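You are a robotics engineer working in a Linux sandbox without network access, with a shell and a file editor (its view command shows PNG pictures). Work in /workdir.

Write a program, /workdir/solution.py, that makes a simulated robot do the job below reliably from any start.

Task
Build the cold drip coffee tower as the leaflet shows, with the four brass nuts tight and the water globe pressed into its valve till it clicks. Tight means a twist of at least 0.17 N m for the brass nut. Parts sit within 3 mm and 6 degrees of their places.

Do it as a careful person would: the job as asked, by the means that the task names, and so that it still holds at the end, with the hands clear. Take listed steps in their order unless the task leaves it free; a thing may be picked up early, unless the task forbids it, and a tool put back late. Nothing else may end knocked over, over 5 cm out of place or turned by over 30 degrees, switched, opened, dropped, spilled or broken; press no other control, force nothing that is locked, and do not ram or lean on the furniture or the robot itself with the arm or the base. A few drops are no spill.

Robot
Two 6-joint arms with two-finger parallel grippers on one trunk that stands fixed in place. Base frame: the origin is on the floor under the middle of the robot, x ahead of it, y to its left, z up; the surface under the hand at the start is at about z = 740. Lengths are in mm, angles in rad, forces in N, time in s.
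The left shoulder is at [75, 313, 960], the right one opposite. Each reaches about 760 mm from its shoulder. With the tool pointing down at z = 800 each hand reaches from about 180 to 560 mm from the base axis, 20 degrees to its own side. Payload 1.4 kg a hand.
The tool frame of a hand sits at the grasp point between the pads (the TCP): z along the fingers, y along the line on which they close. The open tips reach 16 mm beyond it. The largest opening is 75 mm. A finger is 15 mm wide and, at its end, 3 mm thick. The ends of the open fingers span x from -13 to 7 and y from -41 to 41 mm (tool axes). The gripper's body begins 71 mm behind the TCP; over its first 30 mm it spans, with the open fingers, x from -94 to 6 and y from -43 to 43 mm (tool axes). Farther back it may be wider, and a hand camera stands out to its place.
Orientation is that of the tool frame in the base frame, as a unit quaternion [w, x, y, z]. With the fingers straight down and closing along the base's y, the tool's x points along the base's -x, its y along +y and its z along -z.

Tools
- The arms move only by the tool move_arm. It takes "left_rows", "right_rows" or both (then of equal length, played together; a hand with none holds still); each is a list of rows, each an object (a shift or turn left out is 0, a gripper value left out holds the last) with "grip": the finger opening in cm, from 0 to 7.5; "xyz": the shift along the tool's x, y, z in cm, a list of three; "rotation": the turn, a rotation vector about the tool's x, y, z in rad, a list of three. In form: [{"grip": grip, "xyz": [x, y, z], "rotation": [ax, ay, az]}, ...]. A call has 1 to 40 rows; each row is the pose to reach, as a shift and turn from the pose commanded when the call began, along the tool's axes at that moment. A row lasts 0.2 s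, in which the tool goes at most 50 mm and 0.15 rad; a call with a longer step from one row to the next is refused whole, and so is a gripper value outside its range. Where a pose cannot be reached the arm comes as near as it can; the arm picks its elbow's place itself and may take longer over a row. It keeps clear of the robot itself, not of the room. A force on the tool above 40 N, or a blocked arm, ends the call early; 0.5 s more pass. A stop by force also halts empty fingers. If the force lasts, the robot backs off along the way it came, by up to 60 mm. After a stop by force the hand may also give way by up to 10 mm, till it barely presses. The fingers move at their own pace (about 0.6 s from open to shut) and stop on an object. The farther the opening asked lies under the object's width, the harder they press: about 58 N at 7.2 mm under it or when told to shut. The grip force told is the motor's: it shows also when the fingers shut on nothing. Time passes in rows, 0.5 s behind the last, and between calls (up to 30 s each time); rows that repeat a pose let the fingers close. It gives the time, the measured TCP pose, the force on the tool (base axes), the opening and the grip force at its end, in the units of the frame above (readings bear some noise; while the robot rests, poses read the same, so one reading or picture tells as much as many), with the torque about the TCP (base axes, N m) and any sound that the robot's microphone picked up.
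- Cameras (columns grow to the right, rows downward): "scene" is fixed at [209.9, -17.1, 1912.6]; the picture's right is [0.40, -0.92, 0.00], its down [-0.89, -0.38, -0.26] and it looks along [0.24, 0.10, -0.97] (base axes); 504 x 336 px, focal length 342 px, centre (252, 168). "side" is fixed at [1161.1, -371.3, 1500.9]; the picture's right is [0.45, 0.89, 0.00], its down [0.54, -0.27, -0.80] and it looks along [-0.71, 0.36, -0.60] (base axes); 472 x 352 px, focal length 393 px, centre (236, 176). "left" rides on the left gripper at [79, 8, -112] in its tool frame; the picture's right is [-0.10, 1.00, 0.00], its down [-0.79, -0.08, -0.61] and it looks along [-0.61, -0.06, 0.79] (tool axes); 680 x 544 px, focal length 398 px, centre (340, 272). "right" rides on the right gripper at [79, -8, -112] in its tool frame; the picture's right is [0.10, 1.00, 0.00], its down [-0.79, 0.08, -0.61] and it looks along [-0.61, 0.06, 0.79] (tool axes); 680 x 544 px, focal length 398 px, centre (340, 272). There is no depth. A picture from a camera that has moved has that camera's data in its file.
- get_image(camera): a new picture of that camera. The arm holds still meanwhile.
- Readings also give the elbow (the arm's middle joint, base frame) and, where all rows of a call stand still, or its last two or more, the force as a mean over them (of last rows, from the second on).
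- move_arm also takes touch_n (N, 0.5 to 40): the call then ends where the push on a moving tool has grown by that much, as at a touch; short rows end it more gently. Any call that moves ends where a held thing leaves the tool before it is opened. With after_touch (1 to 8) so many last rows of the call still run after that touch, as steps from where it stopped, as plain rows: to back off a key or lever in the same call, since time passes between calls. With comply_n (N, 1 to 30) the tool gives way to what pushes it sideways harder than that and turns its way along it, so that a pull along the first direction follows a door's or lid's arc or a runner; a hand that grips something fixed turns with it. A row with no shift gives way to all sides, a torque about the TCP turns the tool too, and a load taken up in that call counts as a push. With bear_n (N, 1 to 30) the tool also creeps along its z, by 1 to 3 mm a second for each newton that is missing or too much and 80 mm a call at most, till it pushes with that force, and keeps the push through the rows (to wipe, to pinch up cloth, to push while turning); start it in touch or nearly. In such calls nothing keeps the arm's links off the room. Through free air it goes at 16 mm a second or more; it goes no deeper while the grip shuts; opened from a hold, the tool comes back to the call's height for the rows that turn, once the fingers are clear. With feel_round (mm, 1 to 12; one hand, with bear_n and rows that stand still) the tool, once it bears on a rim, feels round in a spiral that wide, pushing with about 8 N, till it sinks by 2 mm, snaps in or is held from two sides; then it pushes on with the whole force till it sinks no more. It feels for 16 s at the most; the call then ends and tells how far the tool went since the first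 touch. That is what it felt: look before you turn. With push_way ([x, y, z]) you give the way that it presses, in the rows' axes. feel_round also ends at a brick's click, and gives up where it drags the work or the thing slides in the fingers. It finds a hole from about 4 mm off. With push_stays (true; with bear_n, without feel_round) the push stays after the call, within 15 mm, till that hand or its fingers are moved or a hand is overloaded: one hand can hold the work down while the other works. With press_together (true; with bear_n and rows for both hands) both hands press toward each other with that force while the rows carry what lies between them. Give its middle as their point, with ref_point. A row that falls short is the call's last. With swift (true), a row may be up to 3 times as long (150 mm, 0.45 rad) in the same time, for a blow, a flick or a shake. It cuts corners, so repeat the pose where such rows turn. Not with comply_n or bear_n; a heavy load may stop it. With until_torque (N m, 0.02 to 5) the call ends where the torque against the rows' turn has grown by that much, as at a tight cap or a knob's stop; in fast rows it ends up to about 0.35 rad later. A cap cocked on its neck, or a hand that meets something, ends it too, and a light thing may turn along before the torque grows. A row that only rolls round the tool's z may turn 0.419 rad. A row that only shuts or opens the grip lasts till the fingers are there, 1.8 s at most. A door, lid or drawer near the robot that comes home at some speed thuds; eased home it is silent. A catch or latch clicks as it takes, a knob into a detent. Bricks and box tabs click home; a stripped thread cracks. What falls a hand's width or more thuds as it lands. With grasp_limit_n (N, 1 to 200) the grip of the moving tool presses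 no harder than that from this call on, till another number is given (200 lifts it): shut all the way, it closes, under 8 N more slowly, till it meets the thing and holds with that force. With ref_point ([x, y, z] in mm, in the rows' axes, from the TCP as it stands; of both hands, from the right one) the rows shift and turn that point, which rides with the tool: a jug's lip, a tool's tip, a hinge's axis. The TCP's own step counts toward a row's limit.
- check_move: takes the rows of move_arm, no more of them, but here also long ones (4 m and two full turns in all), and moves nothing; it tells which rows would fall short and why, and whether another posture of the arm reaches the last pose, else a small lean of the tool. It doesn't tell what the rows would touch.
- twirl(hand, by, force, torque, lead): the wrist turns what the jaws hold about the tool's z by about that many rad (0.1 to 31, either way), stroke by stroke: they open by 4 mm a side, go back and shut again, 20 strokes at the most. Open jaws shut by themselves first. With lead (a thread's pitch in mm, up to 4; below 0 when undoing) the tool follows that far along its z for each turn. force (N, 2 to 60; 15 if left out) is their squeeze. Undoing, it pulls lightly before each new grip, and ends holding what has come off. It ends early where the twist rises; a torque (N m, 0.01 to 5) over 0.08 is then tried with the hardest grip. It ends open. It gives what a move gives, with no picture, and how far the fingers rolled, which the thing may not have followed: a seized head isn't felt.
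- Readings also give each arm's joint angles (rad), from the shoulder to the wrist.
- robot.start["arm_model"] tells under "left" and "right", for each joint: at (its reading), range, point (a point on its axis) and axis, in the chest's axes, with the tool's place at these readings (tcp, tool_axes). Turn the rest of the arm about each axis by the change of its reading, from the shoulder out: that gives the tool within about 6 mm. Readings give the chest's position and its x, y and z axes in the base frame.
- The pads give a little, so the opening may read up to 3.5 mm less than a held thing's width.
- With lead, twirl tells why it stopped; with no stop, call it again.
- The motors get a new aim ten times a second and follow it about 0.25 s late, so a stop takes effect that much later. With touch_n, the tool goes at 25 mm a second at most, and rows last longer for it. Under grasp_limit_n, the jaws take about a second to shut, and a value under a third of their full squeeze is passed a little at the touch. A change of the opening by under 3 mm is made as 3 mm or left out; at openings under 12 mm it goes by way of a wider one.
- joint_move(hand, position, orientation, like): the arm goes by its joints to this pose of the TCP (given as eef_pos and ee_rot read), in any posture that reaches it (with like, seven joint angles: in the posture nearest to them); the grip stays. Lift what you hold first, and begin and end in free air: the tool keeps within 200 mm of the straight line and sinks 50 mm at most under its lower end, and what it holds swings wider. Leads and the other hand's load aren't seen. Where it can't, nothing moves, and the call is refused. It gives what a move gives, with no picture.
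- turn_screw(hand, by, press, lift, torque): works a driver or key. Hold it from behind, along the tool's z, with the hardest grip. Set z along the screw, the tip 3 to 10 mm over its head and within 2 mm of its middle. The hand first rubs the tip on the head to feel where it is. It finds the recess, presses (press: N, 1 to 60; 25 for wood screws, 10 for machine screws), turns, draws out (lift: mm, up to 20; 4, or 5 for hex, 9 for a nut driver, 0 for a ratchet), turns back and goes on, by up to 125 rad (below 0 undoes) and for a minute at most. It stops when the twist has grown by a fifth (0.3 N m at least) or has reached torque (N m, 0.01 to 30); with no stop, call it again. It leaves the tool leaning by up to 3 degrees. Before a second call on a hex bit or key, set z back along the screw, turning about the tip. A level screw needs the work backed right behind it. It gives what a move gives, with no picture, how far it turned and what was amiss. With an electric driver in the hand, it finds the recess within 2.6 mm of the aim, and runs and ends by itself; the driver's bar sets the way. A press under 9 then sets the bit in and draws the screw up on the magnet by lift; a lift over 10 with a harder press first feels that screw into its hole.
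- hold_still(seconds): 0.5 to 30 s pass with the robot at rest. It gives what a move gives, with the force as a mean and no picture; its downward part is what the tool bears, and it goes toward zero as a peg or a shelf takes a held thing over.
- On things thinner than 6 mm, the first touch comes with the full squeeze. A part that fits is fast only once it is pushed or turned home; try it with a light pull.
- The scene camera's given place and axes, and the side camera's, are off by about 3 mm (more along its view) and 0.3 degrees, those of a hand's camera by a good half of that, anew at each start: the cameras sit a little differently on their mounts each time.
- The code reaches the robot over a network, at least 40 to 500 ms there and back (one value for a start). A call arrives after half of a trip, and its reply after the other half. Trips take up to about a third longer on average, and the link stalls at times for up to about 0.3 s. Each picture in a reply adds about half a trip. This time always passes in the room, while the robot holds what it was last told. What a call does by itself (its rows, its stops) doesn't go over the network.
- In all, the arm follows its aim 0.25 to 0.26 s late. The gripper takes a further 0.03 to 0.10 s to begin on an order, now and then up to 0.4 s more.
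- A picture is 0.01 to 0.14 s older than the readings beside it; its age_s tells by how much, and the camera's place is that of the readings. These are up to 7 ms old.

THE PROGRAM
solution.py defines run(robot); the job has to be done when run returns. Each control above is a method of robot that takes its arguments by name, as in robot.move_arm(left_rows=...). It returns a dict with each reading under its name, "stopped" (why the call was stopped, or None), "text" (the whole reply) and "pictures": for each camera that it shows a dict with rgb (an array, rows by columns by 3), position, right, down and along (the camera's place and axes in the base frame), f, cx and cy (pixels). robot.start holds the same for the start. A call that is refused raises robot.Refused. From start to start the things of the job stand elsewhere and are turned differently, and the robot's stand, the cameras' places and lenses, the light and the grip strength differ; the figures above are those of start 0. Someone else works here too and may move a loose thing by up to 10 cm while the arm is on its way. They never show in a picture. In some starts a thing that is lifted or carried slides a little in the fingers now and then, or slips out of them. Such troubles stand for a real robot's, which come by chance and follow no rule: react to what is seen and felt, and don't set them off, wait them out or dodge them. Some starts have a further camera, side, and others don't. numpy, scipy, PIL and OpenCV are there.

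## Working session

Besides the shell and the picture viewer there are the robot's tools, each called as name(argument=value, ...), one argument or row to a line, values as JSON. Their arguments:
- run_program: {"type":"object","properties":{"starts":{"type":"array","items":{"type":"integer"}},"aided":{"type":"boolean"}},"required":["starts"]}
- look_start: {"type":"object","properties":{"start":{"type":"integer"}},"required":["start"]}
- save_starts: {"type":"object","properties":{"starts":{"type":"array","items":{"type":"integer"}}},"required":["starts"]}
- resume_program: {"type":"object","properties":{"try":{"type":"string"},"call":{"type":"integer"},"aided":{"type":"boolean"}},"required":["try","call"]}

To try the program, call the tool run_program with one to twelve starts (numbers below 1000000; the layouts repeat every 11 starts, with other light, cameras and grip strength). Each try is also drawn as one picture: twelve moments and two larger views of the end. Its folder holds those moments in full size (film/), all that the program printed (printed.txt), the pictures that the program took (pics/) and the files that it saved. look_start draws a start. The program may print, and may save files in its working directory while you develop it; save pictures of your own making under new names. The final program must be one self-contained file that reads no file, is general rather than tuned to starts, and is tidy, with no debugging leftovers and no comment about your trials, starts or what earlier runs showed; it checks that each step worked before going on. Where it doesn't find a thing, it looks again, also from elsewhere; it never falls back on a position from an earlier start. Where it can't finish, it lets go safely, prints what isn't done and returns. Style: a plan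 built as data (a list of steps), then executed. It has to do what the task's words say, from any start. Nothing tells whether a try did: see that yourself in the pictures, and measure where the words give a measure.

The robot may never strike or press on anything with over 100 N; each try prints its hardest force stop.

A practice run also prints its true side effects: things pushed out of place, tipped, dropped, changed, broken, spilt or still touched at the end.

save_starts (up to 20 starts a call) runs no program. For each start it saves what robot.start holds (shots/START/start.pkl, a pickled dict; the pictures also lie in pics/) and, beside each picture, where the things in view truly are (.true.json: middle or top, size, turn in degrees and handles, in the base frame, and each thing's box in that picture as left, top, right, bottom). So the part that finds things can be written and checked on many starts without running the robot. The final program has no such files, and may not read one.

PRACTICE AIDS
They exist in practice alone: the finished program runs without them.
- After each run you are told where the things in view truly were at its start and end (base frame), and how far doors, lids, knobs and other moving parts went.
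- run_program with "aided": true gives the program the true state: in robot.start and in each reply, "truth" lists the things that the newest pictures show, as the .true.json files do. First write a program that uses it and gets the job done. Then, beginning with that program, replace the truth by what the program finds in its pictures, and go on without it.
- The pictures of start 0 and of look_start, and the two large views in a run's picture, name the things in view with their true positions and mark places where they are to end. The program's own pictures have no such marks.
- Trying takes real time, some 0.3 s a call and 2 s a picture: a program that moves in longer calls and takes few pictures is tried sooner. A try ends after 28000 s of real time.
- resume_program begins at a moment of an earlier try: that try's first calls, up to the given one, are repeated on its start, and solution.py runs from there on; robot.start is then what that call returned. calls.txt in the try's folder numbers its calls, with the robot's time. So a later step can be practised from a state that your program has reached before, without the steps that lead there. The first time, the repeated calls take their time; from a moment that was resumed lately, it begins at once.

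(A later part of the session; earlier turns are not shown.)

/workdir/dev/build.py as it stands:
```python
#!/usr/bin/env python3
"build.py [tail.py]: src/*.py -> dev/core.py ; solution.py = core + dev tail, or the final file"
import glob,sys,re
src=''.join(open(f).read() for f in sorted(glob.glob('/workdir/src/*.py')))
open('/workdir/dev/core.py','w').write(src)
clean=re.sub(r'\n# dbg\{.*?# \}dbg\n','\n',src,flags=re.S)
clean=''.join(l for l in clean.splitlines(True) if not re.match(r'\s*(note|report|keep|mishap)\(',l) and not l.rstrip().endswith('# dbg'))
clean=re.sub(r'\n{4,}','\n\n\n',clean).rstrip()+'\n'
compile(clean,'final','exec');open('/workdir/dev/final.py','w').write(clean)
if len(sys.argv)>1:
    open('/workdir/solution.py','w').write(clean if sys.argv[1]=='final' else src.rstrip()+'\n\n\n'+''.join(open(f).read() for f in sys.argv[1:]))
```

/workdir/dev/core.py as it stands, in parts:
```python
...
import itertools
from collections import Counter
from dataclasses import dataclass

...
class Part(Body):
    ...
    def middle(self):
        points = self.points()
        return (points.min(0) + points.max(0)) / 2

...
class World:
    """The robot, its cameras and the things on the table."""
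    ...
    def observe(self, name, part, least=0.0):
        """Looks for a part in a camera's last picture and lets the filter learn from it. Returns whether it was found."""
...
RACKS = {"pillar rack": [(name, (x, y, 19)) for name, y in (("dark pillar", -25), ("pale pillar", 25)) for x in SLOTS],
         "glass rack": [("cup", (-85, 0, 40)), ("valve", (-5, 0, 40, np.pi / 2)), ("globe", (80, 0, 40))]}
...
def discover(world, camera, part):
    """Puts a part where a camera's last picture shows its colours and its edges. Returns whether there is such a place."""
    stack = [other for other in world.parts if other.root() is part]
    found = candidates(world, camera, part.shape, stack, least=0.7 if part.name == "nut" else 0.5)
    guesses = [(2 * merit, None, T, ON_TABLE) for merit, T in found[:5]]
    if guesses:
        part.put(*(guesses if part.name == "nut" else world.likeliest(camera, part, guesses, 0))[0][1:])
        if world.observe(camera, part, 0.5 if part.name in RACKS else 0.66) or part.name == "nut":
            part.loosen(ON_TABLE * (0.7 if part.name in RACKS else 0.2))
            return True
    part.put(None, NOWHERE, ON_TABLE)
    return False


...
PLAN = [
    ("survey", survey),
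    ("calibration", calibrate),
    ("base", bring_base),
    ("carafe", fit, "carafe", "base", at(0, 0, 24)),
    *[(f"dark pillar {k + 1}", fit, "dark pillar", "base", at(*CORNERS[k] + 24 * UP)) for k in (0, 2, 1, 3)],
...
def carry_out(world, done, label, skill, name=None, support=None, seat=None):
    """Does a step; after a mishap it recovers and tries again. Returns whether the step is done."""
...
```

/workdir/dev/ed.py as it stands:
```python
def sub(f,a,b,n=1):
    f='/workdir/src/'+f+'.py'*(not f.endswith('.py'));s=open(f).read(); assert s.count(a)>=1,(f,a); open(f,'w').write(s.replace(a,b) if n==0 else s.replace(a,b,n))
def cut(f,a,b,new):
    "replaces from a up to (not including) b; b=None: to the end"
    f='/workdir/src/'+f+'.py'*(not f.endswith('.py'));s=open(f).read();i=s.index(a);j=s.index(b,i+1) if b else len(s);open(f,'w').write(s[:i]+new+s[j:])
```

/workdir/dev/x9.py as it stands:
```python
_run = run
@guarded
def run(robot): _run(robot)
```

```bash
cd /workdir/dev; export OMP_NUM_THREADS=1; python3 - <<'E'
from ed import *
sub('a_geom','from collections import Counter\n','')
sub('h_find','world.observe(camera, part, 0.5 if part.name in RACKS else 0.66)','world.observe(camera, part, part.kind.least + (0.08 if part.name in RACKS else 0.17))')
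E
cd ..; cat > dev/x15.py <<'E'
@guarded
def run(robot):
    world, done = World(robot), {}
    for step in PLAN[:2]:
        if not carry_out(world, done, *step): return
    print([(p.name, np.round(p.middle()[:2]).astype(int).tolist()) for p in world.parts if not p.carrier or 'pillar' in p.name], world.mishaps)
E
python3 dev/build.py dev/common.py dev/x15.py; cd dev; python3 lint.py | tail -5; cat ../src/f_arm.py
```

```text
undefined set()
unused set()
unused attr set()
2308 lines; long: 13 max 143


# ---------------------------------------------------------------------------------- the arms

def clearances(points, obstacles):
    """For each row of points, a lower bound of its distance from the obstacles, up to 60 mm."""
    size = min(points.shape[1], 24)
    groups = points[:, np.minimum(np.arange(-(-points.shape[1] // size) * size), points.shape[1] - 1)].reshape(-1, size, 3)
    middles = groups.mean(1)
    spans = np.linalg.norm(groups - middles[:, None], axis=2).max(1)
    balls = np.array([np.r_[apply(T, solid.middle), solid.radius] for solid, T in obstacles]).reshape(-1, 4)
    near = cdist(balls[:, :3], middles) < balls[:, 3:] + spans + 60
    least = np.full(len(groups), 60.0)
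    for k in np.flatnonzero(near.any(1)):
        solid, back, which = obstacles[k][0], inv(obstacles[k][1]), np.flatnonzero(near[k])
        which = which[solid.distance(apply(back, middles[which])) < spans[which] + least[which]]
        least[which] = np.minimum(least[which], solid.distance(apply(back, groups[which])).min(1))
    return least.reshape(len(points), -1).min(1)


def solids(pieces):
    return [(solid, T) for shape, T in pieces for solid in shape.solids]


def between(A, B, share):
    return pose(A[:3, :3] @ exp(share * log(inv(A) @ B))[:3, :3], A[:3, 3] + share * (B[:3, 3] - A[:3, 3]))


class Arm:
    """Moves one arm. Poses are true ones; joint vectors are readings, which lie off the command under load."""

    FRICTION = np.array([4.4, 12.0, 9.0, 8.0, 6.8, 6.8]) / 1000
    STIFFNESS = np.array([80.0, 80, 80, 10, 10, 10]) * 1000
    LEVER = np.array([450.0, 450, 400, 300, 220, 150])
    MARGIN, CRUISE = 28.0, TABLE + 120

    def __init__(self, world, side):
        self.world, self.side, self.model = world, side, ArmModel(world.belief, side)
        self.camera = Body(world.belief, side, None, self.model, mount(side), [1.2] * 3 + [0.003] * 3)
        self.fingers, self.palm, self.wrist = {s: finger_shape(s) for s in (1, -1)}, palm_shape(side), wrist_shape()
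        self.links = link_shape((0, 0, 0), (0, 0, UPPER_ARM)), link_shape((-30, 0, 0), FOREARM)
        self.held = self.hold = self.command = None
        self.in_step, self.parked, self.bias, self.tries = False, False, np.zeros(6), 0

    def read(self, reply):
        q = np.delete(reply[self.side + "_joint angles"], 2)
        tcp, S = forward(self.side, q)[:3, 3], screws(self.side, q)
        J = S[:3] + np.cross(S[3:].T, tcp).T
        self.model.moved_to(q + J.T @ np.linalg.solve(J @ J.T + 1e5 * np.eye(3), reply[self.side + "_eef_pos"] - tcp))
        self.opening, self.force = reply[self.side + "_gripper_width"], np.array(reply[self.side + "_ft_force"])
        self.torque = np.array(reply[self.side + "_torque"])

    @property
    def q(self):
        return self.model.q

    def pose(self):
        return self.model.pose()

    def pieces(self, q=None, opening=None):
        """The shapes of the arm, from the shoulder out, with their poses."""
        F, half = self.model.frames(q), (self.opening if opening is None else opening) / 2
        return [(self.links[0], F[1]), (self.links[1], F[2]), (self.wrist, F[3]), (self.palm, F[6])] + \
               [(finger, F[6] @ at(0, s * half, 0)) for s, finger in self.fingers.items()]

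    def clearance(self, qs, obstacles, opening=None, load=None, which=np.s_[1:]):
        """How far pieces of the arm and its load (a shape and its pose in the tool frame) stay from the obstacles."""
        rows = []
        for q in qs:
            pieces = self.pieces(q, opening)
            pieces = pieces[which] + ([(load[0], pieces[3][1] @ load[1])] if load else [])
            rows.append(np.vstack([apply(T, shape.skin()) for shape, T in pieces]))
        return clearances(np.array(rows), obstacles)

    def length(self, steps):
        """About how far the hand goes with these changes of the joints."""
        return np.linalg.norm(steps * self.LEVER, axis=-1)

    def detours(self, ends, spread, rng):
        """Random postures over and beside the way between two, the nearest first. A load stays over the table."""
        tools = [forward(self.side, q) for q in ends]
        xs, ys = np.array([T[:2, 3] for T in tools]).T
        near, far = min(self.world.edge + 35 if self.held else 200, xs.min() - 1), xs.max() + 30
        poses = []
        for k, share in enumerate(np.r_[[0, 0, 1, 1] * 6, np.clip(rng.uniform(-0.2, 1.2, 50), 0, 1)]):
            T = forward(self.side, ends[0] + (ends[1] - ends[0]) * share)
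            stray = spread * rng.uniform((-200, -130, 0, 0, -0.5, 0), (40, 130, 0, 0, 0.3, 0)) * (k % 2)
            poses.append(shifted(T, stray[:3] + spread * rng.uniform(0, 240) * UP) @ exp(stray * (0, 0, 0, 1, 1, 1)))
        solutions = [inverse(self.side, T) for T in poses if near < T[0, 3] < far and abs(T[1, 3]) < max(480, *abs(ys)) + 1]
        return sorted((q for q, room in solutions if room > 0.06), key=lambda q: self.length(q - ends).sum())

    def over(self, q, obstacles, load):
        """The posture straight over this one from which the hand can pass over things, as far as there is room for it."""
        T, choices = self.model.pose(q), []
        for lift in max(self.CRUISE - T[2, 3], 0) + np.arange(0, 50, 12):
            above = self.reach(shifted(T, lift * UP), np.inf) if lift else q
            gaps = self.clearance(np.linspace(q, above, 5), obstacles, load=load)
            if gaps.min() > min(gaps[0] - 3, self.MARGIN):
                choices.append((min(gaps[-1], self.MARGIN + 3) - lift / 10, above))
        return max(choices, key=lambda choice: choice[0], default=(0, q))[1]

    def route(self, goal, rounds):
        """Waypoints from here to the goal that keep clear of everything; None if none are found."""
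        obstacles, load = self.world.obstacles(self), self.held and (self.held.shape, self.held.T)
        ends = np.array([self.over(q, obstacles, load) for q in (self.q, goal)])
        slack, margin = self.clearance(ends, obstacles, load=load) - 3, self.MARGIN

        def clear(a, b):
            qs = np.linspace(a, b, int(self.length(b - a) / 18) + 4)
            away = self.length(qs[:, None] - ends)
            needed = np.minimum((slack + 0.1 * np.maximum(away - 100, 0.3 * away)).min(1), margin)
            return all((self.clearance(qs[k::4], obstacles, load=load) >= needed[k::4]).all() for k in (2, 0, 1, 3))

        def shortened(way):
            skip = next((k for k in range(len(way) - 1, 1, -1) if clear(way[0], way[k])), 1)
            return way if len(way) < 3 else way[:1] + shortened(way[skip:])

        if clear(*ends):
            return [self.q, *ends, goal]
        trees, rng = ([[ends[0]]], [[ends[1]]]), np.random.default_rng(self.world.mishaps)
        for spread, leeway in ((0.4, 0), (0.7, 0), (1, 0), (1, 0), (1.3, 6), (1, 11), (1.3, 16))[:rounds]:
            margin = self.MARGIN - leeway
            for q in self.detours(ends, spread, rng):
                if self.clearance([q], obstacles, load=load)[0] > margin:
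                    nearest = [sorted(tree, key=lambda way: self.length(way[-1] - q))[:2] for tree in trees]
                    ways = [next((way + [q] for way in near if clear(way[-1], q)), None) for near in nearest]
                    if all(ways):
                        return [self.q, *shortened(ways[0] + ways[1][-2::-1]), goal]
                    for tree, way in zip(trees, ways):
                        tree += [way] if way else []
        return None

    def send(self, commands, grip=None, **options):
        """Plays joint commands as rows, one for each (more where a step is too long), with one opening or one each."""
        steps, last, pace = [], self.command, 3 if options.get("swift") else 1
        for q, opening in zip(commands, np.broadcast_to(grip, len(commands))):
            step = log(inv(forward(self.side, last)) @ forward(self.side, q))
            n = int(max(np.linalg.norm(step[:3]) / 44, np.linalg.norm(step[3:]) / 0.135) / pace) + 1
            steps += [(k, opening) for k in np.linspace(last, q, n + 1)[1:]]
            last = q
        for first in range(0, len(steps), 40):
            back, rows = inv(forward(self.side, self.command)), []
            for self.command, opening in steps[first:first + 40]:
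                x = log(back @ forward(self.side, self.command))
                rows.append({"xyz": (x[:3] / 10).tolist(), "rotation": x[3:].tolist()})
                if opening is not None:
                    rows[-1]["grip"] = float(np.clip(opening, 0, 75)) / 10
            reply = self.world.call("move_arm", **{self.side + "_rows": rows}, **options)
            if reply["stopped"] or "out of reach" in reply["text"]:
                note("STOP", self.side, reply["stopped"], self.opening, self.force, reply.get("heard"))
                self.command, self.in_step = self.q, False
                break
        if self.held and self.opening < self.hold.width - self.hold.slack - 1:
            part, self.held = self.held, None
            part.put(None, at(*part.middle()[:2], TABLE, yaw_of(part.pose())), ON_TABLE)
            part.doubted = True
            raise Trouble(f"the {part.name} slipped from the fingers")
        return reply

    def synchronise(self):
        """After a stop the robot's own command is unknown; this sets it to where the arm stands."""
        if not self.in_step:
            self.command, T = self.q, forward(self.side, self.q)
            with contextlib.suppress(self.world.robot.Refused):
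                self.world.call("joint_move", hand=self.side, position=T[:3, 3].tolist(), like=np.insert(self.q, 2, 0).tolist(),
                                orientation=np.roll(Rotation.from_matrix(T[:3, :3]).as_quat(), 1).tolist())
            self.in_step = True

    def holding(self, q, push=(0, 0, 0), twist=0.0):
        """The command that holds the joints at q, with the load, while the load or the fingertips push and twist."""
        point, weight = (self.held.T[:3, 3], self.held.kind.weight) if self.held else (TIPS, 0)
        return q + self.bias + self.give(q, point, weight * UP + push, twist)

    def give(self, q, point, force, twist=0.0):
        """How far the joints lag when a point of the tool exerts a force and a twist about the vertical."""
        true = q + self.model.joint_errors(q)
        moment = np.cross(apply(forward(self.side, true), point), force) + twist * UP
        return screws(self.side, true).T @ np.r_[force, moment] / self.STIFFNESS

    def leading(self, start, qs, push=(0, 0, 0), twist=0.0):
        """Commands that lead the joints through these readings, going beyond them by what the friction takes."""
        trail, commands = start, []
        for q in qs:
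            trail = np.clip(trail, q - 0.002, q + 0.002)
            commands.append(self.holding(q, push, twist) + self.FRICTION * (q - trail) / 0.002)
        return commands + commands[-1:]

    def follow(self, qs, push=(0, 0, 0), **options):
        start = self.q
        reply = self.send(self.leading(start, qs, push), **options)
        if not np.any(push) and not reply["stopped"]:
            self.bias += 0.2 * np.clip(qs[-1] - self.q, -0.01, 0.01) * (np.abs(qs[-1] - start) > 0.02)
        return reply

    def shake(self, T, push=(0, 0, 0), twist=0.0):
        """Rocks the joints, less and less, so that their friction lets them come to rest at a pose."""
        command, rock = self.holding(self.reach(T), push, twist), self.FRICTION * (1, 1, -1, -1, -1, 1)
        self.send([command] + [command + rock * size * (-1) ** k for k, size in enumerate(np.linspace(2.1, 1, 8))] + [command])

    def settle(self, T, point, within=0.7):
        """Brings a point of the tool to its place in free air as exactly as the joints allow."""
        for _ in range(3):
            self.shake(T)
            miss = apply(self.pose(), point) - apply(T, point)
            if np.linalg.norm(miss * (1, 1, 0.4)) < within:
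                return
            self.bias += 0.6 * np.clip(self.reach(T) - self.q, -0.02, 0.02)

    def reach(self, T, leeway=0.0):
        """The joints for a pose; where that is beyond their limits, by no more than the leeway, the nearest ones."""
        q, room = self.model.solve(T)
        if room < 0.02 - leeway:
            raise Trouble(f"a place is beyond the {self.side} arm")
        errors = self.model.joint_errors(q)
        return np.clip(q, JOINT_LOW + 0.02 - np.minimum(errors, 0), JOINT_HIGH - 0.02 - np.maximum(errors, 0))

    def travel(self, T, **options):
        """Goes to a pose through free air; the other arm makes way if it has to."""
        goal, other, way = self.reach(T), self.world.other(self), None
        if not other.parked and self.clearance([goal], solids(other.pieces()))[0] > 50:
            way = self.route(goal, 2)
        if way is None:
            other.park()
        self.ride(way or self.route(goal, 7), **options)

    def park(self):
        """Takes an empty hand to the side, out of the other arm's way and out of the scene camera's view."""
        if not (self.parked or self.held):
            s = -SIDE[self.side]
            swing = s * (1.4 if s * self.world.cameras["scene"].pose()[1, 3] > 600 else 0.9)
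            self.ride(self.route(self.reach(hand_pose(shoulder(self.side) + rz(swing) @ (250, 0, 60), swing, 0.35)), 7))
            self.parked = True

    def ride(self, way, **options):
        if way is None:
            raise Trouble(f"no clear way for the {self.side} arm")
        self.synchronise()
        self.parked, qs = False, []
        for a, b in zip(way, way[1:]):
            n = int(self.length(b - a) / 45) + 3 * bool(np.any(a != b))
            qs += [a + (b - a) * (1 - np.cos(np.pi * k / n)) / 2 for k in range(1, n + 1)]
        if self.follow(qs, **options)["stopped"]:
            raise Trouble(f"the {self.side} arm was stopped on its way")

    def line(self, *poses, step=12.0, leeway=0.0, **options):
        """Moves the tool along straight lines, by so many mm a row."""
        qs, A = [], self.pose()
        for B in poses:
            x = log(inv(A) @ B)
            n = int(max(np.linalg.norm(x[:3]), 150 * np.linalg.norm(x[3:])) / step) + 1
            qs += [self.reach(between(A, B, k / n), leeway) for k in range(1, n + 1)]
            A = B
        return self.follow(qs, **options)

    def rise(self, height, **options):
        self.synchronise()
        return self.line(shifted(self.pose(), height * UP), leeway=np.inf, **options)

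    def back_off(self):
        """After a mishap, renews the hold on a load, or else frees the fingers from whatever they are at."""
        if self.held:
            self.grip(0)
        elif self.clearance([self.q], self.world.obstacles(self), which=np.s_[4:])[0] < 12:
            self.grip(self.opening + 12)
            self.rise(25, step=6)

    def grip(self, opening):
        """Moves the fingers while the joints are at ease."""
        self.synchronise()
        return self.send([self.holding(self.q)] * 3, grip=opening)
```

run_program(
  starts=[56,1030],
  aided=true,
)

```text
start 56: the program ran to its end; ended at 102 s after 40 calls; force stops 0; side effects: none; picture: runs/038_start56/film.png
truly, at the start (base frame, mm): stone tower base middle [494.0, 31.0, 754.0], turned -87.0 degrees; amber carafe middle [507.0, -214.0, 785.0], turned -91.0 degrees; dark pillar middle [373.0, 373.0, 825.0], turned -91.0 degrees; pale pillar middle [423.0, 373.0, 825.0], turned -91.0 degrees; dark pillar middle [372.0, 323.0, 825.0], turned -91.0 degrees; pale pillar middle [422.0, 323.0, 825.0], turned -91.0 degrees; dark pillar middle [372.0, 273.0, 825.0], turned -91.0 degrees; pale pillar middle [422.0, 273.0, 825.0], turned -91.0 degrees; dark pillar middle [371.0, 223.0, 825.0], turned -91.0 degrees; pale pillar middle [421.0, 223.0, 825.0], turned -91.0 degrees; tower shelf middle [558.0, 213.0, 746.0], turned -5.0 degrees; tower shelf middle [567.0, 371.0, 746.0], turned -5.0 degrees; glass grounds cup middle [657.0, -65.0, 796.0], turned -77.0 degrees; white filter disc middle [420.0, -253.0, 778.0], turned -67.0 degrees; brass drip valve middle [675.0, -145.0, 777.0], turned -77.0 degrees; globe lid middle [382.0, -338.0, 756.0], turned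 -112.0 degrees
truly, at the end (base frame, mm): stone tower base middle [494.0, 31.0, 754.0], turned -87.0 degrees; amber carafe middle [507.0, -214.0, 785.0], turned -91.0 degrees; dark pillar middle [373.0, 373.0, 825.0], turned -91.0 degrees; pale pillar middle [423.0, 373.0, 825.0], turned -91.0 degrees; dark pillar middle [372.0, 323.0, 825.0], turned -91.0 degrees; pale pillar middle [422.0, 323.0, 825.0], turned -91.0 degrees; dark pillar middle [372.0, 273.0, 825.0], turned -91.0 degrees; pale pillar middle [422.0, 273.0, 825.0], turned -91.0 degrees; dark pillar middle [371.0, 223.0, 825.0], turned -91.0 degrees; pale pillar middle [421.0, 223.0, 825.0], turned -91.0 degrees; tower shelf middle [558.0, 213.0, 746.0], turned -5.0 degrees; tower shelf middle [567.0, 371.0, 746.0], turned -5.0 degrees; glass grounds cup middle [657.0, -65.0, 796.0], turned -77.0 degrees; white filter disc middle [420.0, -253.0, 778.0], turned -67.0 degrees; brass drip valve middle [675.0, -145.0, 777.0], turned -77.0 degrees; globe lid middle [382.0, -338.0, 756.0], turned -112.0 degrees
calls 40 clock 101.4 real 158

start 1030: the program ran to its end; ended at 98 s after 32 calls; force stops 0; side effects: none; picture: runs/038_start1030/film.png
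truly, at the start (base frame, mm): stone tower base middle [505.0, 37.0, 754.0], turned -79.0 degrees; amber carafe middle [449.0, -140.0, 785.0], turned -93.0 degrees; dark pillar middle [345.0, 347.0, 825.0], turned -89.0 degrees; pale pillar middle [395.0, 348.0, 825.0], turned -89.0 degrees; dark pillar middle [346.0, 297.0, 825.0], turned -89.0 degrees; pale pillar middle [396.0, 298.0, 825.0], turned -89.0 degrees; dark pillar middle [347.0, 247.0, 825.0], turned -89.0 degrees; pale pillar middle [397.0, 248.0, 825.0], turned -89.0 degrees; dark pillar middle [348.0, 197.0, 825.0], turned -89.0 degrees; pale pillar middle [398.0, 198.0, 825.0], turned -89.0 degrees; tower shelf middle [573.0, 222.0, 746.0], turned -5.0 degrees; tower shelf middle [564.0, 381.0, 746.0], turned -3.0 degrees; glass grounds cup middle [651.0, -120.0, 796.0], turned -98.0 degrees; white filter disc middle [525.0, -236.0, 778.0], turned -129.0 degrees; brass drip valve middle [640.0, -201.0, 777.0], turned -98.0 degrees; globe lid middle [462.0, -371.0, 756.0], turned -66.0 degrees
truly, at the end (base frame, mm): stone tower base middle [505.0, 37.0, 754.0], turned -79.0 degrees; amber carafe middle [449.0, -140.0, 785.0], turned -93.0 degrees; dark pillar middle [345.0, 347.0, 825.0], turned -89.0 degrees; pale pillar middle [395.0, 348.0, 825.0], turned -89.0 degrees; dark pillar middle [346.0, 297.0, 825.0], turned -89.0 degrees; pale pillar middle [396.0, 298.0, 825.0], turned -89.0 degrees; dark pillar middle [347.0, 247.0, 825.0], turned -89.0 degrees; pale pillar middle [397.0, 248.0, 825.0], turned -89.0 degrees; dark pillar middle [348.0, 197.0, 825.0], turned -89.0 degrees; pale pillar middle [398.0, 198.0, 825.0], turned -89.0 degrees; tower shelf middle [573.0, 222.0,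 746.0], turned -5.0 degrees; tower shelf middle [564.0, 381.0, 746.0], turned -3.0 degrees; glass grounds cup middle [651.0, -120.0, 796.0], turned -98.0 degrees; white filter disc middle [525.0, -236.0, 778.0], turned -129.0 degrees; brass drip valve middle [640.0, -201.0, 777.0], turned -98.0 degrees; globe lid middle [462.0, -371.0, 756.0], turned -66.0 degrees
calls 32 clock 97.0 real 140
```

```bash
cd /workdir; for s in 56 1030; do echo == $s; grep -v '^      ' runs/038_start$s/out.txt | grep -v '^  ' | cut -c1-700 | head -20; done; cat src/i_hand.py
```

```text
== 56
[22 t53] confirm lid [ 381.22 -339.76  756.07] 0.01 [1.61]
[25 t57] confirm filter [ 421.31 -254.05  778.08] 0.02 [1.48]
[29 t66] confirm nut [353.08 -26.54 748.24] 0.0 [1.51]
[37 t94] confirm carafe [ 507.81 -217.47  778.66] 90.1 [0.26, -0.0, -0.12, -0.12]
[40 t101] confirm carafe [ 505.85 -216.61  785.26] 0.0 [1.28, -0.12, -0.12, -0.12]
[('base', [492, 28]), ('shelf', [566, 370]), ('glass rack', [676, -150]), ('pillar rack', [397, 294]), ('dark pillar', [371, 221]), ('dark pillar', [371, 271]), ('dark pillar', [372, 320]), ('dark pillar', [372, 370]), ('pale pillar', [421, 219]), ('pale pillar', [421, 269]), ('pale pillar', [422, 319]), ('pale pillar', [422, 369]), ('shelf', [557, 211]), ('lid', [382, -340]), ('filter', [421, -254]), ('carafe', [506, -217]), ('nut', [350, 62]), ('nut', [353, -27]), ('nut', [391, -98]), ('nut', [404, 158])] 0
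== 1030
[21 t57] confirm lid [ 459.8  -376.76  756.09] 0.0 [1.7]
[25 t68] confirm nut [338.4   40.93 748.24] 0.0 [1.6]
[29 t83] confirm nut [341.51  -7.82 748.25] 0.0 [1.53]
[('base', [500, 34]), ('shelf', [557, 379]), ('glass rack', [637, -208]), ('pillar rack', [365, 267]), ('dark pillar', [342, 191]), ('dark pillar', [341, 241]), ('dark pillar', [339, 292]), ('dark pillar', [338, 341]), ('pale pillar', [392, 194]), ('pale pillar', [391, 243]), ('pale pillar', [390, 292]), ('pale pillar', [388, 342]), ('shelf', [568, 219]), ('lid', [460, -377]), ('filter', [523, -240]), ('carafe', [445, -145]), ('nut', [383, 59]), ('nut', [338, 41]), ('nut', [354, 110]), ('nut', [342, -8])] 0


# ------------------------------------------------------------------- picking up and putting down

def headroom(part, W, grip):
    """How far a hand must rise from its grip on a part at a pose, be it to clear the part or to unseat it."""
    return max(apply(W, part.shape.skin())[:, 2].max() - (W @ grip)[2, 3] + 20, part.kind.entry + 14)


def strain(arm, T, lift, opening, obstacles, bound=np.inf):
    """How hard it is for a hand to come straight down to a pose; infinite where it can't, or beyond the bound."""
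    qs, rooms = zip(*(arm.model.solve(shifted(T, height * UP)) for height in (4, lift / 2, lift)))
    cost = 0.08 / max(min(rooms), 1e-3) + 0.4 * (qs[0][4] - np.pi / 2) ** 2 + 0.15 * qs[0][5] ** 2
    if min(rooms) < 0.07 or cost > bound:
        return np.inf
    fingers = arm.clearance(qs[:2], obstacles, opening, which=np.s_[4:]).min()
    rest = arm.clearance(qs, obstacles, which=np.s_[1:4]).min()
    return cost + max(3 / fingers - 0.6, 0) + max(8 / rest - 0.3, 0) if fingers > 2 and rest > 5 else np.inf


def easiest(arm, part, W, grip, opening, obstacles, setting=False):
    """The least strain of a grip on a part at a pose, and the like turn of the part that has it.

    The valve may, at a cost, be set down with its knob in a wrong direction. For pressing, the wrist should give little.
    """
    period, lift = part.shape.period, headroom(part, W, grip)
    angles = np.arange(0, 2 * np.pi - 1e-3, np.pi / 12 if not period or setting and part.name == "valve" else period)
    tools = {angle: W @ at(0, 0, 0, angle) @ grip for angle in angles}
    best, solutions = (np.inf, 0), {angle: inverse(arm.side, T) for angle, T in tools.items() if abs(T[2, 1]) < 0.45}
    for angle in sorted(solutions, key=lambda angle: -solutions[angle][1]):
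        (q, room), T = solutions[angle], tools[angle]
        if room > 0:
            extra = 5 * abs(T[2, 1]) + (4 + 3 * abs(wrap(angle))) * (part.name == "valve" and angle > 0)
            extra += np.abs(arm.give(q, TIPS, 120 * UP)).max() if setting and part.kind.snaps else 0
            best = min(best, (extra + strain(arm, T, lift, opening, obstacles, best[0] - extra), angle))
    return best[0], at(0, 0, 0, best[1])


@dataclass
class Grip:
    """An arm's hold on a part, with the tool's pose in the part's frame and the turn with which the part is set down."""
    cost: float = np.inf
    arm: Arm = None
    hold: Hold = None
    T: np.ndarray = None
    turn: np.ndarray = None


def choose_grip(world, part, start, seat):
    """The grip that best suits a part both at its start and at its seat."""
    obstacles, best = world.obstacles(but=[part]), Grip()
    for hold, arm in itertools.product(part.kind.holds, world.arms.values()):
        for tilt in hold.tilts:
            T, turns = hand_pose(hold.point, hold.heading, np.radians(tilt)) @ at(*-hold.tip), []
            cost = hold.cost + 0.005 * abs(tilt) + 0.4 * sum(old.arm is arm and np.allclose(old.T[2], T[2]) for old in part.tried)
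            for W, setting in ((start, False), (seat, True)):
                more, turn = easiest(arm, part, W, T, hold.opening, obstacles, setting) if cost < best.cost else (np.inf, None)
                cost, turns = cost + more, turns + [turn]
            best = Grip(cost, arm, hold, turns[0] @ T, turns[1]) if cost < best.cost else best
    return best


def pick(world, part, grip):
    arm, hold, T = grip.arm, grip.hold, grip.T
    lift = headroom(part, part.pose(), T)
    note("fit", part.name, arm.side, grip.cost, np.degrees(np.arccos(-T[2, 2])), T[:3, 3], hold.width, np.degrees(lean_of(part.pose())))
    part.tried.append(grip)
    arm.travel(shifted(part.pose() @ T, lift * UP), grip=hold.opening)
    part.loosen(NUDGED)
    if part not in world.look(arm.side, part):
        raise part.missed()
    arm.line(shifted(part.pose() @ T, 18 * UP), step=7)
    world.look(arm.side, part)
    arm.line(part.pose() @ T, step=4)
    miss = log(inv(part.pose() @ T) @ arm.pose())
    note("pick miss", miss[:3], np.degrees(miss[3:]))
    if np.linalg.norm(miss[:3]) > 1.2:
        arm.settle(part.pose() @ T, TIPS, 1.0)
    arm.grip(0)
    miss = log(inv(part.pose() @ T) @ arm.pose())
    note("closed", arm.opening, miss[:3], np.degrees(miss[3:]))
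    if not -hold.slack < arm.opening - hold.width < 3:
        arm.grip(hold.opening)
        arm.rise(lift)
        raise part.missed()
    T, part.home = T @ exp(miss * (1, 0, 1, 0, 1, 0)), (part.carrier, part.T)
    part.put(arm.model, inv(T), IN_HAND, T)
    arm.held, arm.hold, arm.tries = part, hold, 0
    arm.rise(min(lift, part.kind.entry + 26), step=4)
    note("lifted", arm.opening, arm.force)


def slides(arm, share):
    """Guesses at the held part's pose: as it was, slid down by up to a share of its size, or askew."""
    part = arm.held
    if part.name == "shelf":
        # A shelf is held off its middle, so it tips as it slides.
        side = np.sign(inv(part.T)[1, 3])
        poses = [part.T @ pose(rx(side * a), (0, side * 60, 0)) @ at(0, -side * 60, 0) for a in np.arange(0, 1.1 * share, 0.05)]
    else:
        most = share * np.ptp(part.shape.skin(), axis=0).max()
        poses = [shifted(part.T, -way * arm.pose()[2, :3]) for way in (0, -4, *np.arange(4, most, 4))]
    return [(-0.05 * (k > 0), arm.model, T, SLID) for k, T in enumerate(poses)] + [(-0.05, arm.model, part.T, 0.75 * ASKEW)]


def watch(world, arm, guides):
    """Looks at the held part with its own hand's camera and, if parts guide it, with the other's too. Returns what is seen."""
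    part, cameras = arm.held, [arm.side] + [world.other(arm).side] * bool(guides)
    seen = [found for camera in cameras for found in world.look(camera, *guides)]
    part.loosen(0.3 * IN_HAND, inv(part.T))
    for share in (0.2, 0.5):
        guesses, scores = slides(arm, share), world.scores(cameras, part)
        for camera in cameras:
            guesses = [(*guess[:3], SLID) for guess in world.likeliest(camera, part, guesses, 0)[:5]]
        score, *guess = guesses[0]
        if score > max(sum(scores) + 0.05 * len(cameras), part.kind.least * len(cameras) * (0.75 + share / 2)):
            change = log(inv(part.T) @ guess[1])  # dbg
            note("SLID", part.name, share, np.round(scores, 2), score, change[:3], np.degrees(change[3:]), arm.opening)
            part.put(*guess)
        if world.make_out(cameras, part):
            return seen + [part]
    return seen


class Approach:
    """Brings the part that an arm holds to a seat on a support (None: in the room)."""

    def __init__(self, world, arm, support, seat):
        self.world, self.arm, self.support, self.seat, self.part, self.kind = world, arm, support, seat, arm.held, arm.held.kind
        skin = self.part.shape.skin()
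        self.foot, self.radius = skin[:, 2].min() * UP, 45 + np.linalg.norm(skin[:, :2], axis=1).max()
        self.mouth = apply(placed(support, seat), self.foot + self.kind.entry * UP)
        self.guides = [other for other in world.parts if support and other.root() is support.root()
                       and cdist([self.mouth], other.points()).min() < self.radius - 25]

    def goal(self, height=0.0):
        """The tool's pose with the part so high over its seat."""
        T = placed(self.support, self.seat) @ inv(self.part.T)
        return shifted(T, height * UP - self.kind.lead * min(height / self.kind.entry, 1) * unit(T[:3, 2] * (1, 1, 0)))

    def miss(self, height=0.0):
        """How far the part's foot is from where it should be at that height."""
        foot = apply(self.part.T, self.foot)
        return apply(self.arm.pose(), foot) - apply(self.goal(height), foot)

    def orient(self):
        """Chooses the easiest of the like ways in which the part fits. Returns whether there is any."""
        cost, turn = easiest(self.arm, self.part, placed(self.support, self.seat), inv(self.part.T),
                             self.arm.hold.opening, self.world.obstacles(but=[self.part]), True)
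        if self.part.name == "valve":
            self.seat = self.seat @ turn
        else:
            self.part.turn_about(self.part.pose() @ inv(turn))
        self.part.bound = self.support, self.seat
        return cost < np.inf

    def align(self):
        """Holds the part just over the place where it enters."""
        world, arm, part, above = self.world, self.arm, self.part, self.kind.entry + 5
        arm.travel(self.goal(min(headroom(part, placed(self.support, self.seat), inv(part.T)), self.kind.entry + 26)))
        if self.guides:
            measure = sight_of(world, [[part], self.guides], self.mouth, self.radius)
            face(world, world.other(arm), self.mouth, measure, solids(arm.pieces(arm.reach(self.goal()))))
        seen = watch(world, arm, self.guides)
        if self.guides and not any(other.root() is self.support.root() for other in seen):
            raise self.support.root().missed()
        arm.line(self.goal(above), step=4)
        arm.settle(self.goal(above), apply(part.T, self.foot))
        for _ in range(3 if self.guides else 0):
            if part not in watch(world, arm, self.guides):
                arm.rise(25, step=4)
                raise Trouble(f"the {part.name} can't be made out in the hand")
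            off = np.linalg.norm(self.miss(above) * (1, 1, 0.4))
            note("aligned", self.miss(above))
            if off > 1:
                arm.settle(self.goal(above), apply(part.T, self.foot))
            if off < 2.5:
                break

    def lower(self):
        """Lowers the part, first just into its seat and then home, rocking it where it sticks. Returns how far it stays above."""
        arm, kind = self.arm, self.kind
        for height, enough in [(kind.entry - 6, 3)] * (kind.entry > 10) + [(0, 1.2)]:
            arm.line(self.goal(height), step=2.5)
            for force in kind.push * np.array([0.5, 1, 1, 1.5, 1.5]):
                before = self.miss(height)[2]
                note("gap", self.miss(height), height, arm.force)
                if height and before < enough:
                    break
                arm.shake(self.goal(height + max(before - 2, 0)), -force * UP)
                if self.miss(height)[2] < enough or (force >= kind.push and self.miss(height)[2] > before - 0.4):
                    break
            if self.miss(height)[2] > 4:
                break
        gap = self.miss()[2]
        note("gap", self.miss(), "end", arm.force)
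        arm.send([arm.holding(arm.q)] * 2)
        return min(gap, self.miss()[2])

    def release(self):
        arm, part = self.arm, self.part
        part.put(self.support, self.seat, SEATED if self.support else ON_TABLE / 4)
        arm.held = None
        arm.grip(arm.hold.opening)
        arm.rise(part.points()[:, 2].max() - arm.pose()[2, 3] + 20, step=6)


def press(arm):
    """Pushes the held part straight down and eases off again, harder each time. Returns whether it clicked."""
    q = arm.q
    start = arm.pose()  # dbg
    for force in range(16, 45, 4):
        ramp = np.linspace(arm.holding(q), arm.holding(q, -force * UP), force // 4 + 2)
        reply = arm.send([*ramp, ramp[-1], ramp[-1], *ramp[::-1]])
        note("press", force, arm.force, arm.torque, (arm.pose() - start)[:3, 3], np.degrees(log(inv(start) @ arm.pose())[3:]), arm.opening, reply.get("heard"), arm.give(q, TIPS, -force * UP))
        if reply["stopped"]:
            arm.synchronise()
            arm.follow([q])
        if any(sound in reply.get("heard", "") for sound in ("snap", "click")):
            return True
    return False


def seated(part, support, seat):
    miss = log(inv(seat) @ part.T)
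    return part.carrier is support and np.linalg.norm(miss[:3]) < 3 and np.linalg.norm(miss[3:]) < 0.09


def place(world, arm, support, seat):
    """Sets the held part into its seat, lets go, and looks whether it is there."""
    way, part, kind = Approach(world, arm, support, seat), arm.held, arm.held.kind
    arm.tries += 1
    if arm.tries > 3 or not way.orient():
        put_back(world, arm)
        raise Trouble(f"the {part.name} can't be set in as it is held")
    way.align()
    slack = min(3, 0.65 * kind.entry)
    home = -2.5 < way.lower() < slack
    if not home:
        part.loosen(SLID)
        watch(world, arm, way.guides)
        note("not home?", way.miss())
        home = -3 < way.miss()[2] < slack and apart(way.miss(), 0 * UP) < 4
    if not home or kind.snaps and not press(arm):
        arm.rise(kind.entry + 10 - min(way.miss()[2], kind.entry), step=4)
        raise Trouble(f"the {part.name} does not go home")
    part.fitted = kind.snaps
    way.release()
    part.loosen(2.5 * SEATED * (1, 1, 2, 1, 1, 1))
    cameras = arm.side, world.other(arm).side
    for camera in cameras:
        world.look(camera, but=part)
    if not world.make_out(cameras, part):
        raise part.missed()
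    miss = log(inv(seat) @ part.T)  # dbg
    note("placed", part.name, miss[:3], np.degrees(miss[3:]))


def put_down(world, arm, carrier, T):
    """Lets go of the held part at a place where it does not have to fit exactly."""
    way = Approach(world, arm, carrier, T)
    note("put down")
    way.orient()
    way.align()
    way.lower()
    way.part.doubted = True
    way.release()


def free_spots(world, part, lane):
    """Bare spots of the table with room for a part, clear of the lane and apart from each other: the nearest ones."""
    world.park()
    world.picture("scene")
    camera, xs, ys = world.cameras["scene"].pose(), np.arange(world.edge + 50, 560, 10), np.arange(-540, 540, 10.0)
    bare = cv2.blur(world.views["scene"].colour_map("table", camera, xs, ys, TABLE), (7, 7)) > 0.6
    spots = np.array([(xs[i], ys[j], TABLE) for i, j in np.argwhere(bare)])
    size, chosen = max(np.ptp(part.shape.skin(), axis=0).max() / 2, 40), []
    room = clearances(spots[:, None] + lathe(size, 5, size / 2, 5, n=12), world.obstacles(but=[part, world.table]) + lane)
    for spot in sorted(spots[room > 15], key=functools.partial(apart, part.middle())):
        chosen += [spot] * all(apart(spot, other) > 20 + 15 * len(chosen) for other in chosen)
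    return chosen[:7]


def put_back(world, arm):
    """Puts the held part down where it was taken from or, if something else is there now, on a free spot."""
    part, (carrier, T) = arm.held, arm.held.home
    if not carrier and clearances(apply(T, part.shape.skin())[None], world.obstacles(but=[part, world.table]))[0] < 0:
        T = shifted(T, (free_spots(world, part, [])[0] - T[:3, 3]) * (1, 1, 0))
    put_down(world, arm, carrier, T)


def snatch(world, part):
    """The easiest grip on a fallen part from any side at all, with the jaws far apart."""
    W, obstacles, best = part.pose(), world.obstacles(), Grip()
    sides = box(np.arange(24) * np.pi / 12, (0.1, 0.35, 0.6, 0.85), (52, 75))
    for point, arm in itertools.product({hold.point for hold in part.kind.holds}, world.arms.values()):
        for heading, tilt, opening in sides:
            T = hand_pose(apply(W, point), heading, tilt) @ at(*-TIPS)
            T = shifted(T, max(TABLE + 7 - apply(W, point)[2], 0) * UP)
            cost = 3 * abs(T[:3, 1] @ W[:3, 2]) + 0.5 * sum(np.allclose(old.T, inv(W) @ T, 0.2, 0.2) for old in part.tried)
            cost += strain(arm, T, headroom(part, W, inv(W) @ T), opening, obstacles, best.cost - cost)
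            if cost < best.cost:
                best = Grip(cost, arm, Hold(point, TIPS, opening - 8, (), play=4, slack=opening - 12), inv(W) @ T, np.eye(4))
    return best


def make_room(world, part):
    """Moves away the nearest of the small things that stand around a fallen part."""
    around = [(Solid(lathe(110, 0, 110, 60)), at(*part.middle()[:2], TABLE))]
    others = [other for other in world.all("carafe", "filter", "lid", "nut") if not other.carrier
              and lean_of(other.pose()) < 0.2 < lean_of(part.pose()) and apart(other.middle(), part.middle()) < 110]
    if not others:
        part.doubted = True
        raise Trouble(f"the {part.name} is out of reach")
    set_aside(world, min(others, key=lambda other: apart(other.middle(), part.middle())), lane=around)


def nudge(world, part):
    """Pushes a part that no grip reaches some way into the open, with the shut fingers."""
    points, middle, choices = part.points(), part.middle(), []
    obstacles, others, things = (world.obstacles(but=but) for but in ([], [part], [part, world.table]))
    for way in circle(1, 0, 24):
        room = clearances(np.array([points + far * way for far in (0, 20, 40, 60)]), things)
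        if room.min() > min(room[0], 5) - 3 and room[-1] > room[0] and middle[0] + 60 * way[0] > world.edge + 50:
            behind = middle + way * (np.min((points - middle) @ way) - 14) + ((points[:, 2].min() - middle[2]) / 2 + 4) * UP
            for arm, heading, tilt in itertools.product(world.arms.values(), np.arange(12) * np.pi / 6, (0.1, 0.45, 0.8)):
                T = hand_pose(behind, heading, tilt) @ at(*-TIPS)
                cost = strain(arm, T, 60, 0, obstacles)
                if cost < np.inf:
                    cost += strain(arm, shifted(T, 75 * way), 60, 0, others) - room[-1] / 10 + way[0] * (middle[0] - SITE[0]) / 100
                    choices.append((cost, arm, T, way))
    cost, arm, T, way = min(choices, key=lambda choice: choice[0], default=[np.inf] * 4)
    if cost == np.inf:
        return make_room(world, part)
    note("nudge", part.name, arm.side, cost, way, T[:3, 2])
    arm.travel(shifted(T, 60 * UP), grip=0)
    world.look(arm.side)
    arm.line(T, step=4)
    for far in (25, 50, 75):
        arm.line(shifted(T, far * way), step=3)
        if apart(arm.pose()[:3, 3], T[:3, 3] + far * way) > 9:
            break
    arm.line(shifted(arm.pose(), -8 * way), shifted(arm.pose(), 60 * UP - 8 * way), step=6)
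    part.put(None, shifted(part.pose(), (far - 20) * way), FALLEN)
    refind(world, part)


def layings(world, part, spots):
    """Lists of ways to move a part to a spot, the most upright first: a grip, a place, and the poses for letting go and of rest."""
    kind, start = part.kind, part.pose()
    for lean in kind.lays:
        lay, rest = part.shape.lying(lean), part.shape.lying(max(rest for rest in kind.rests if rest <= lean))
        places = [at(*spot, yaw) for spot in spots for yaw in np.arange(4 if lean else 1) * np.pi / 2]
        grips = [choose_grip(world, part, start, T @ lay) for T in places]
        yield [(grip, T, T @ lay @ grip.turn, T @ rest @ grip.turn) for grip, T in zip(grips, places) if grip.arm]
    grip, obstacles = snatch(world, part), world.obstacles(but=[part])
    lay = inv(at(*part.middle()[:2], TABLE, np.arctan2(start[1, 2], start[0, 2]))) @ start
    places = [at(*spot, yaw) for spot in spots for yaw in np.arange(16) * np.pi / 8]
    yield [(grip, T, T @ lay, T @ lay) for T in places if grip.arm and strain(grip.arm, T @ lay @ grip.T, 45, 75, obstacles) < np.inf]


def set_aside(world, part, seat=None, lane=()):
    """Moves a part to a free spot, turning it as near to upright as one grip can, and handy for its seat."""
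    rng = np.random.default_rng(len(part.tried))

    def cost(way):
        grip, T, _, rest = way
        onward = 0 if seat is None else choose_grip(world, part, rest, seat).cost
        if onward == np.inf:
            onward = rng.uniform(20, 23) + min(choose_grip(world, part, rest, rest).cost, 10)
        return grip.cost + onward + apart(T[:3, 3], part.middle()) / 250

    ways = next(filter(None, layings(world, part, free_spots(world, part, list(lane)))), None)
    if not ways:
        return nudge(world, part)
    grip, T, lay, _ = min(ways, key=cost)
    note("aside", grip.arm.side, T[:3, 3], yaw_of(T), lean_of(lay), "snatch" * (grip.hold.tilts == ()))
    pick(world, part, grip)
    part.home = None, lay
    put_down(world, grip.arm, *part.home)
    if not confirm(world, part, rests(part, T)):
        raise part.missed()


def fetch(world, parts, seat):
    """Picks up the one of these parts that is easiest to bring to a seat, if need be by way of the table. Returns the arm."""
    for _ in range(5):
        parts = sorted(parts, key=lambda part: apart(part.middle(), seat[:3, 3]) + 300 * lean_of(part.pose()))
        grip, part = min(((choose_grip(world, part, part.pose(), seat), part) for part in parts[:2]), key=lambda choice: choice[0].cost)
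        if grip.cost < np.inf:
            pick(world, part, grip)
            return grip.arm
        set_aside(world, part, seat)
    raise Trouble(f"no grip takes the {part.name} to its place")


def fit(world, name, support, seat):
    """Brings a part into its seat on the support, going on from wherever a mishap has left it."""
    loose = [part for part in world.all(name) if not part.fitted]
    part = next((part for part in world.all(name) if part.carrier is support and np.linalg.norm((part.T - seat)[:3, 3]) < 40), None)
    if not (part and (part.fitted or seated(part, support, seat) and not part.kind.snaps)):
        arm = world.loaded_arm() or fetch(world, [part] if part else loose, support.pose() @ seat)
        part = arm.held
        place(world, arm, support, seat)
        if not (part.fitted or seated(part, support, seat)):
            raise Trouble(f"the {name} sits askew")
    part.fitted = True
    return part
```

```bash
cd /workdir; python3 dev/build.py dev/common.py dev/x9.py; cp -r src dev/src_039
```

```text
(no output)
```

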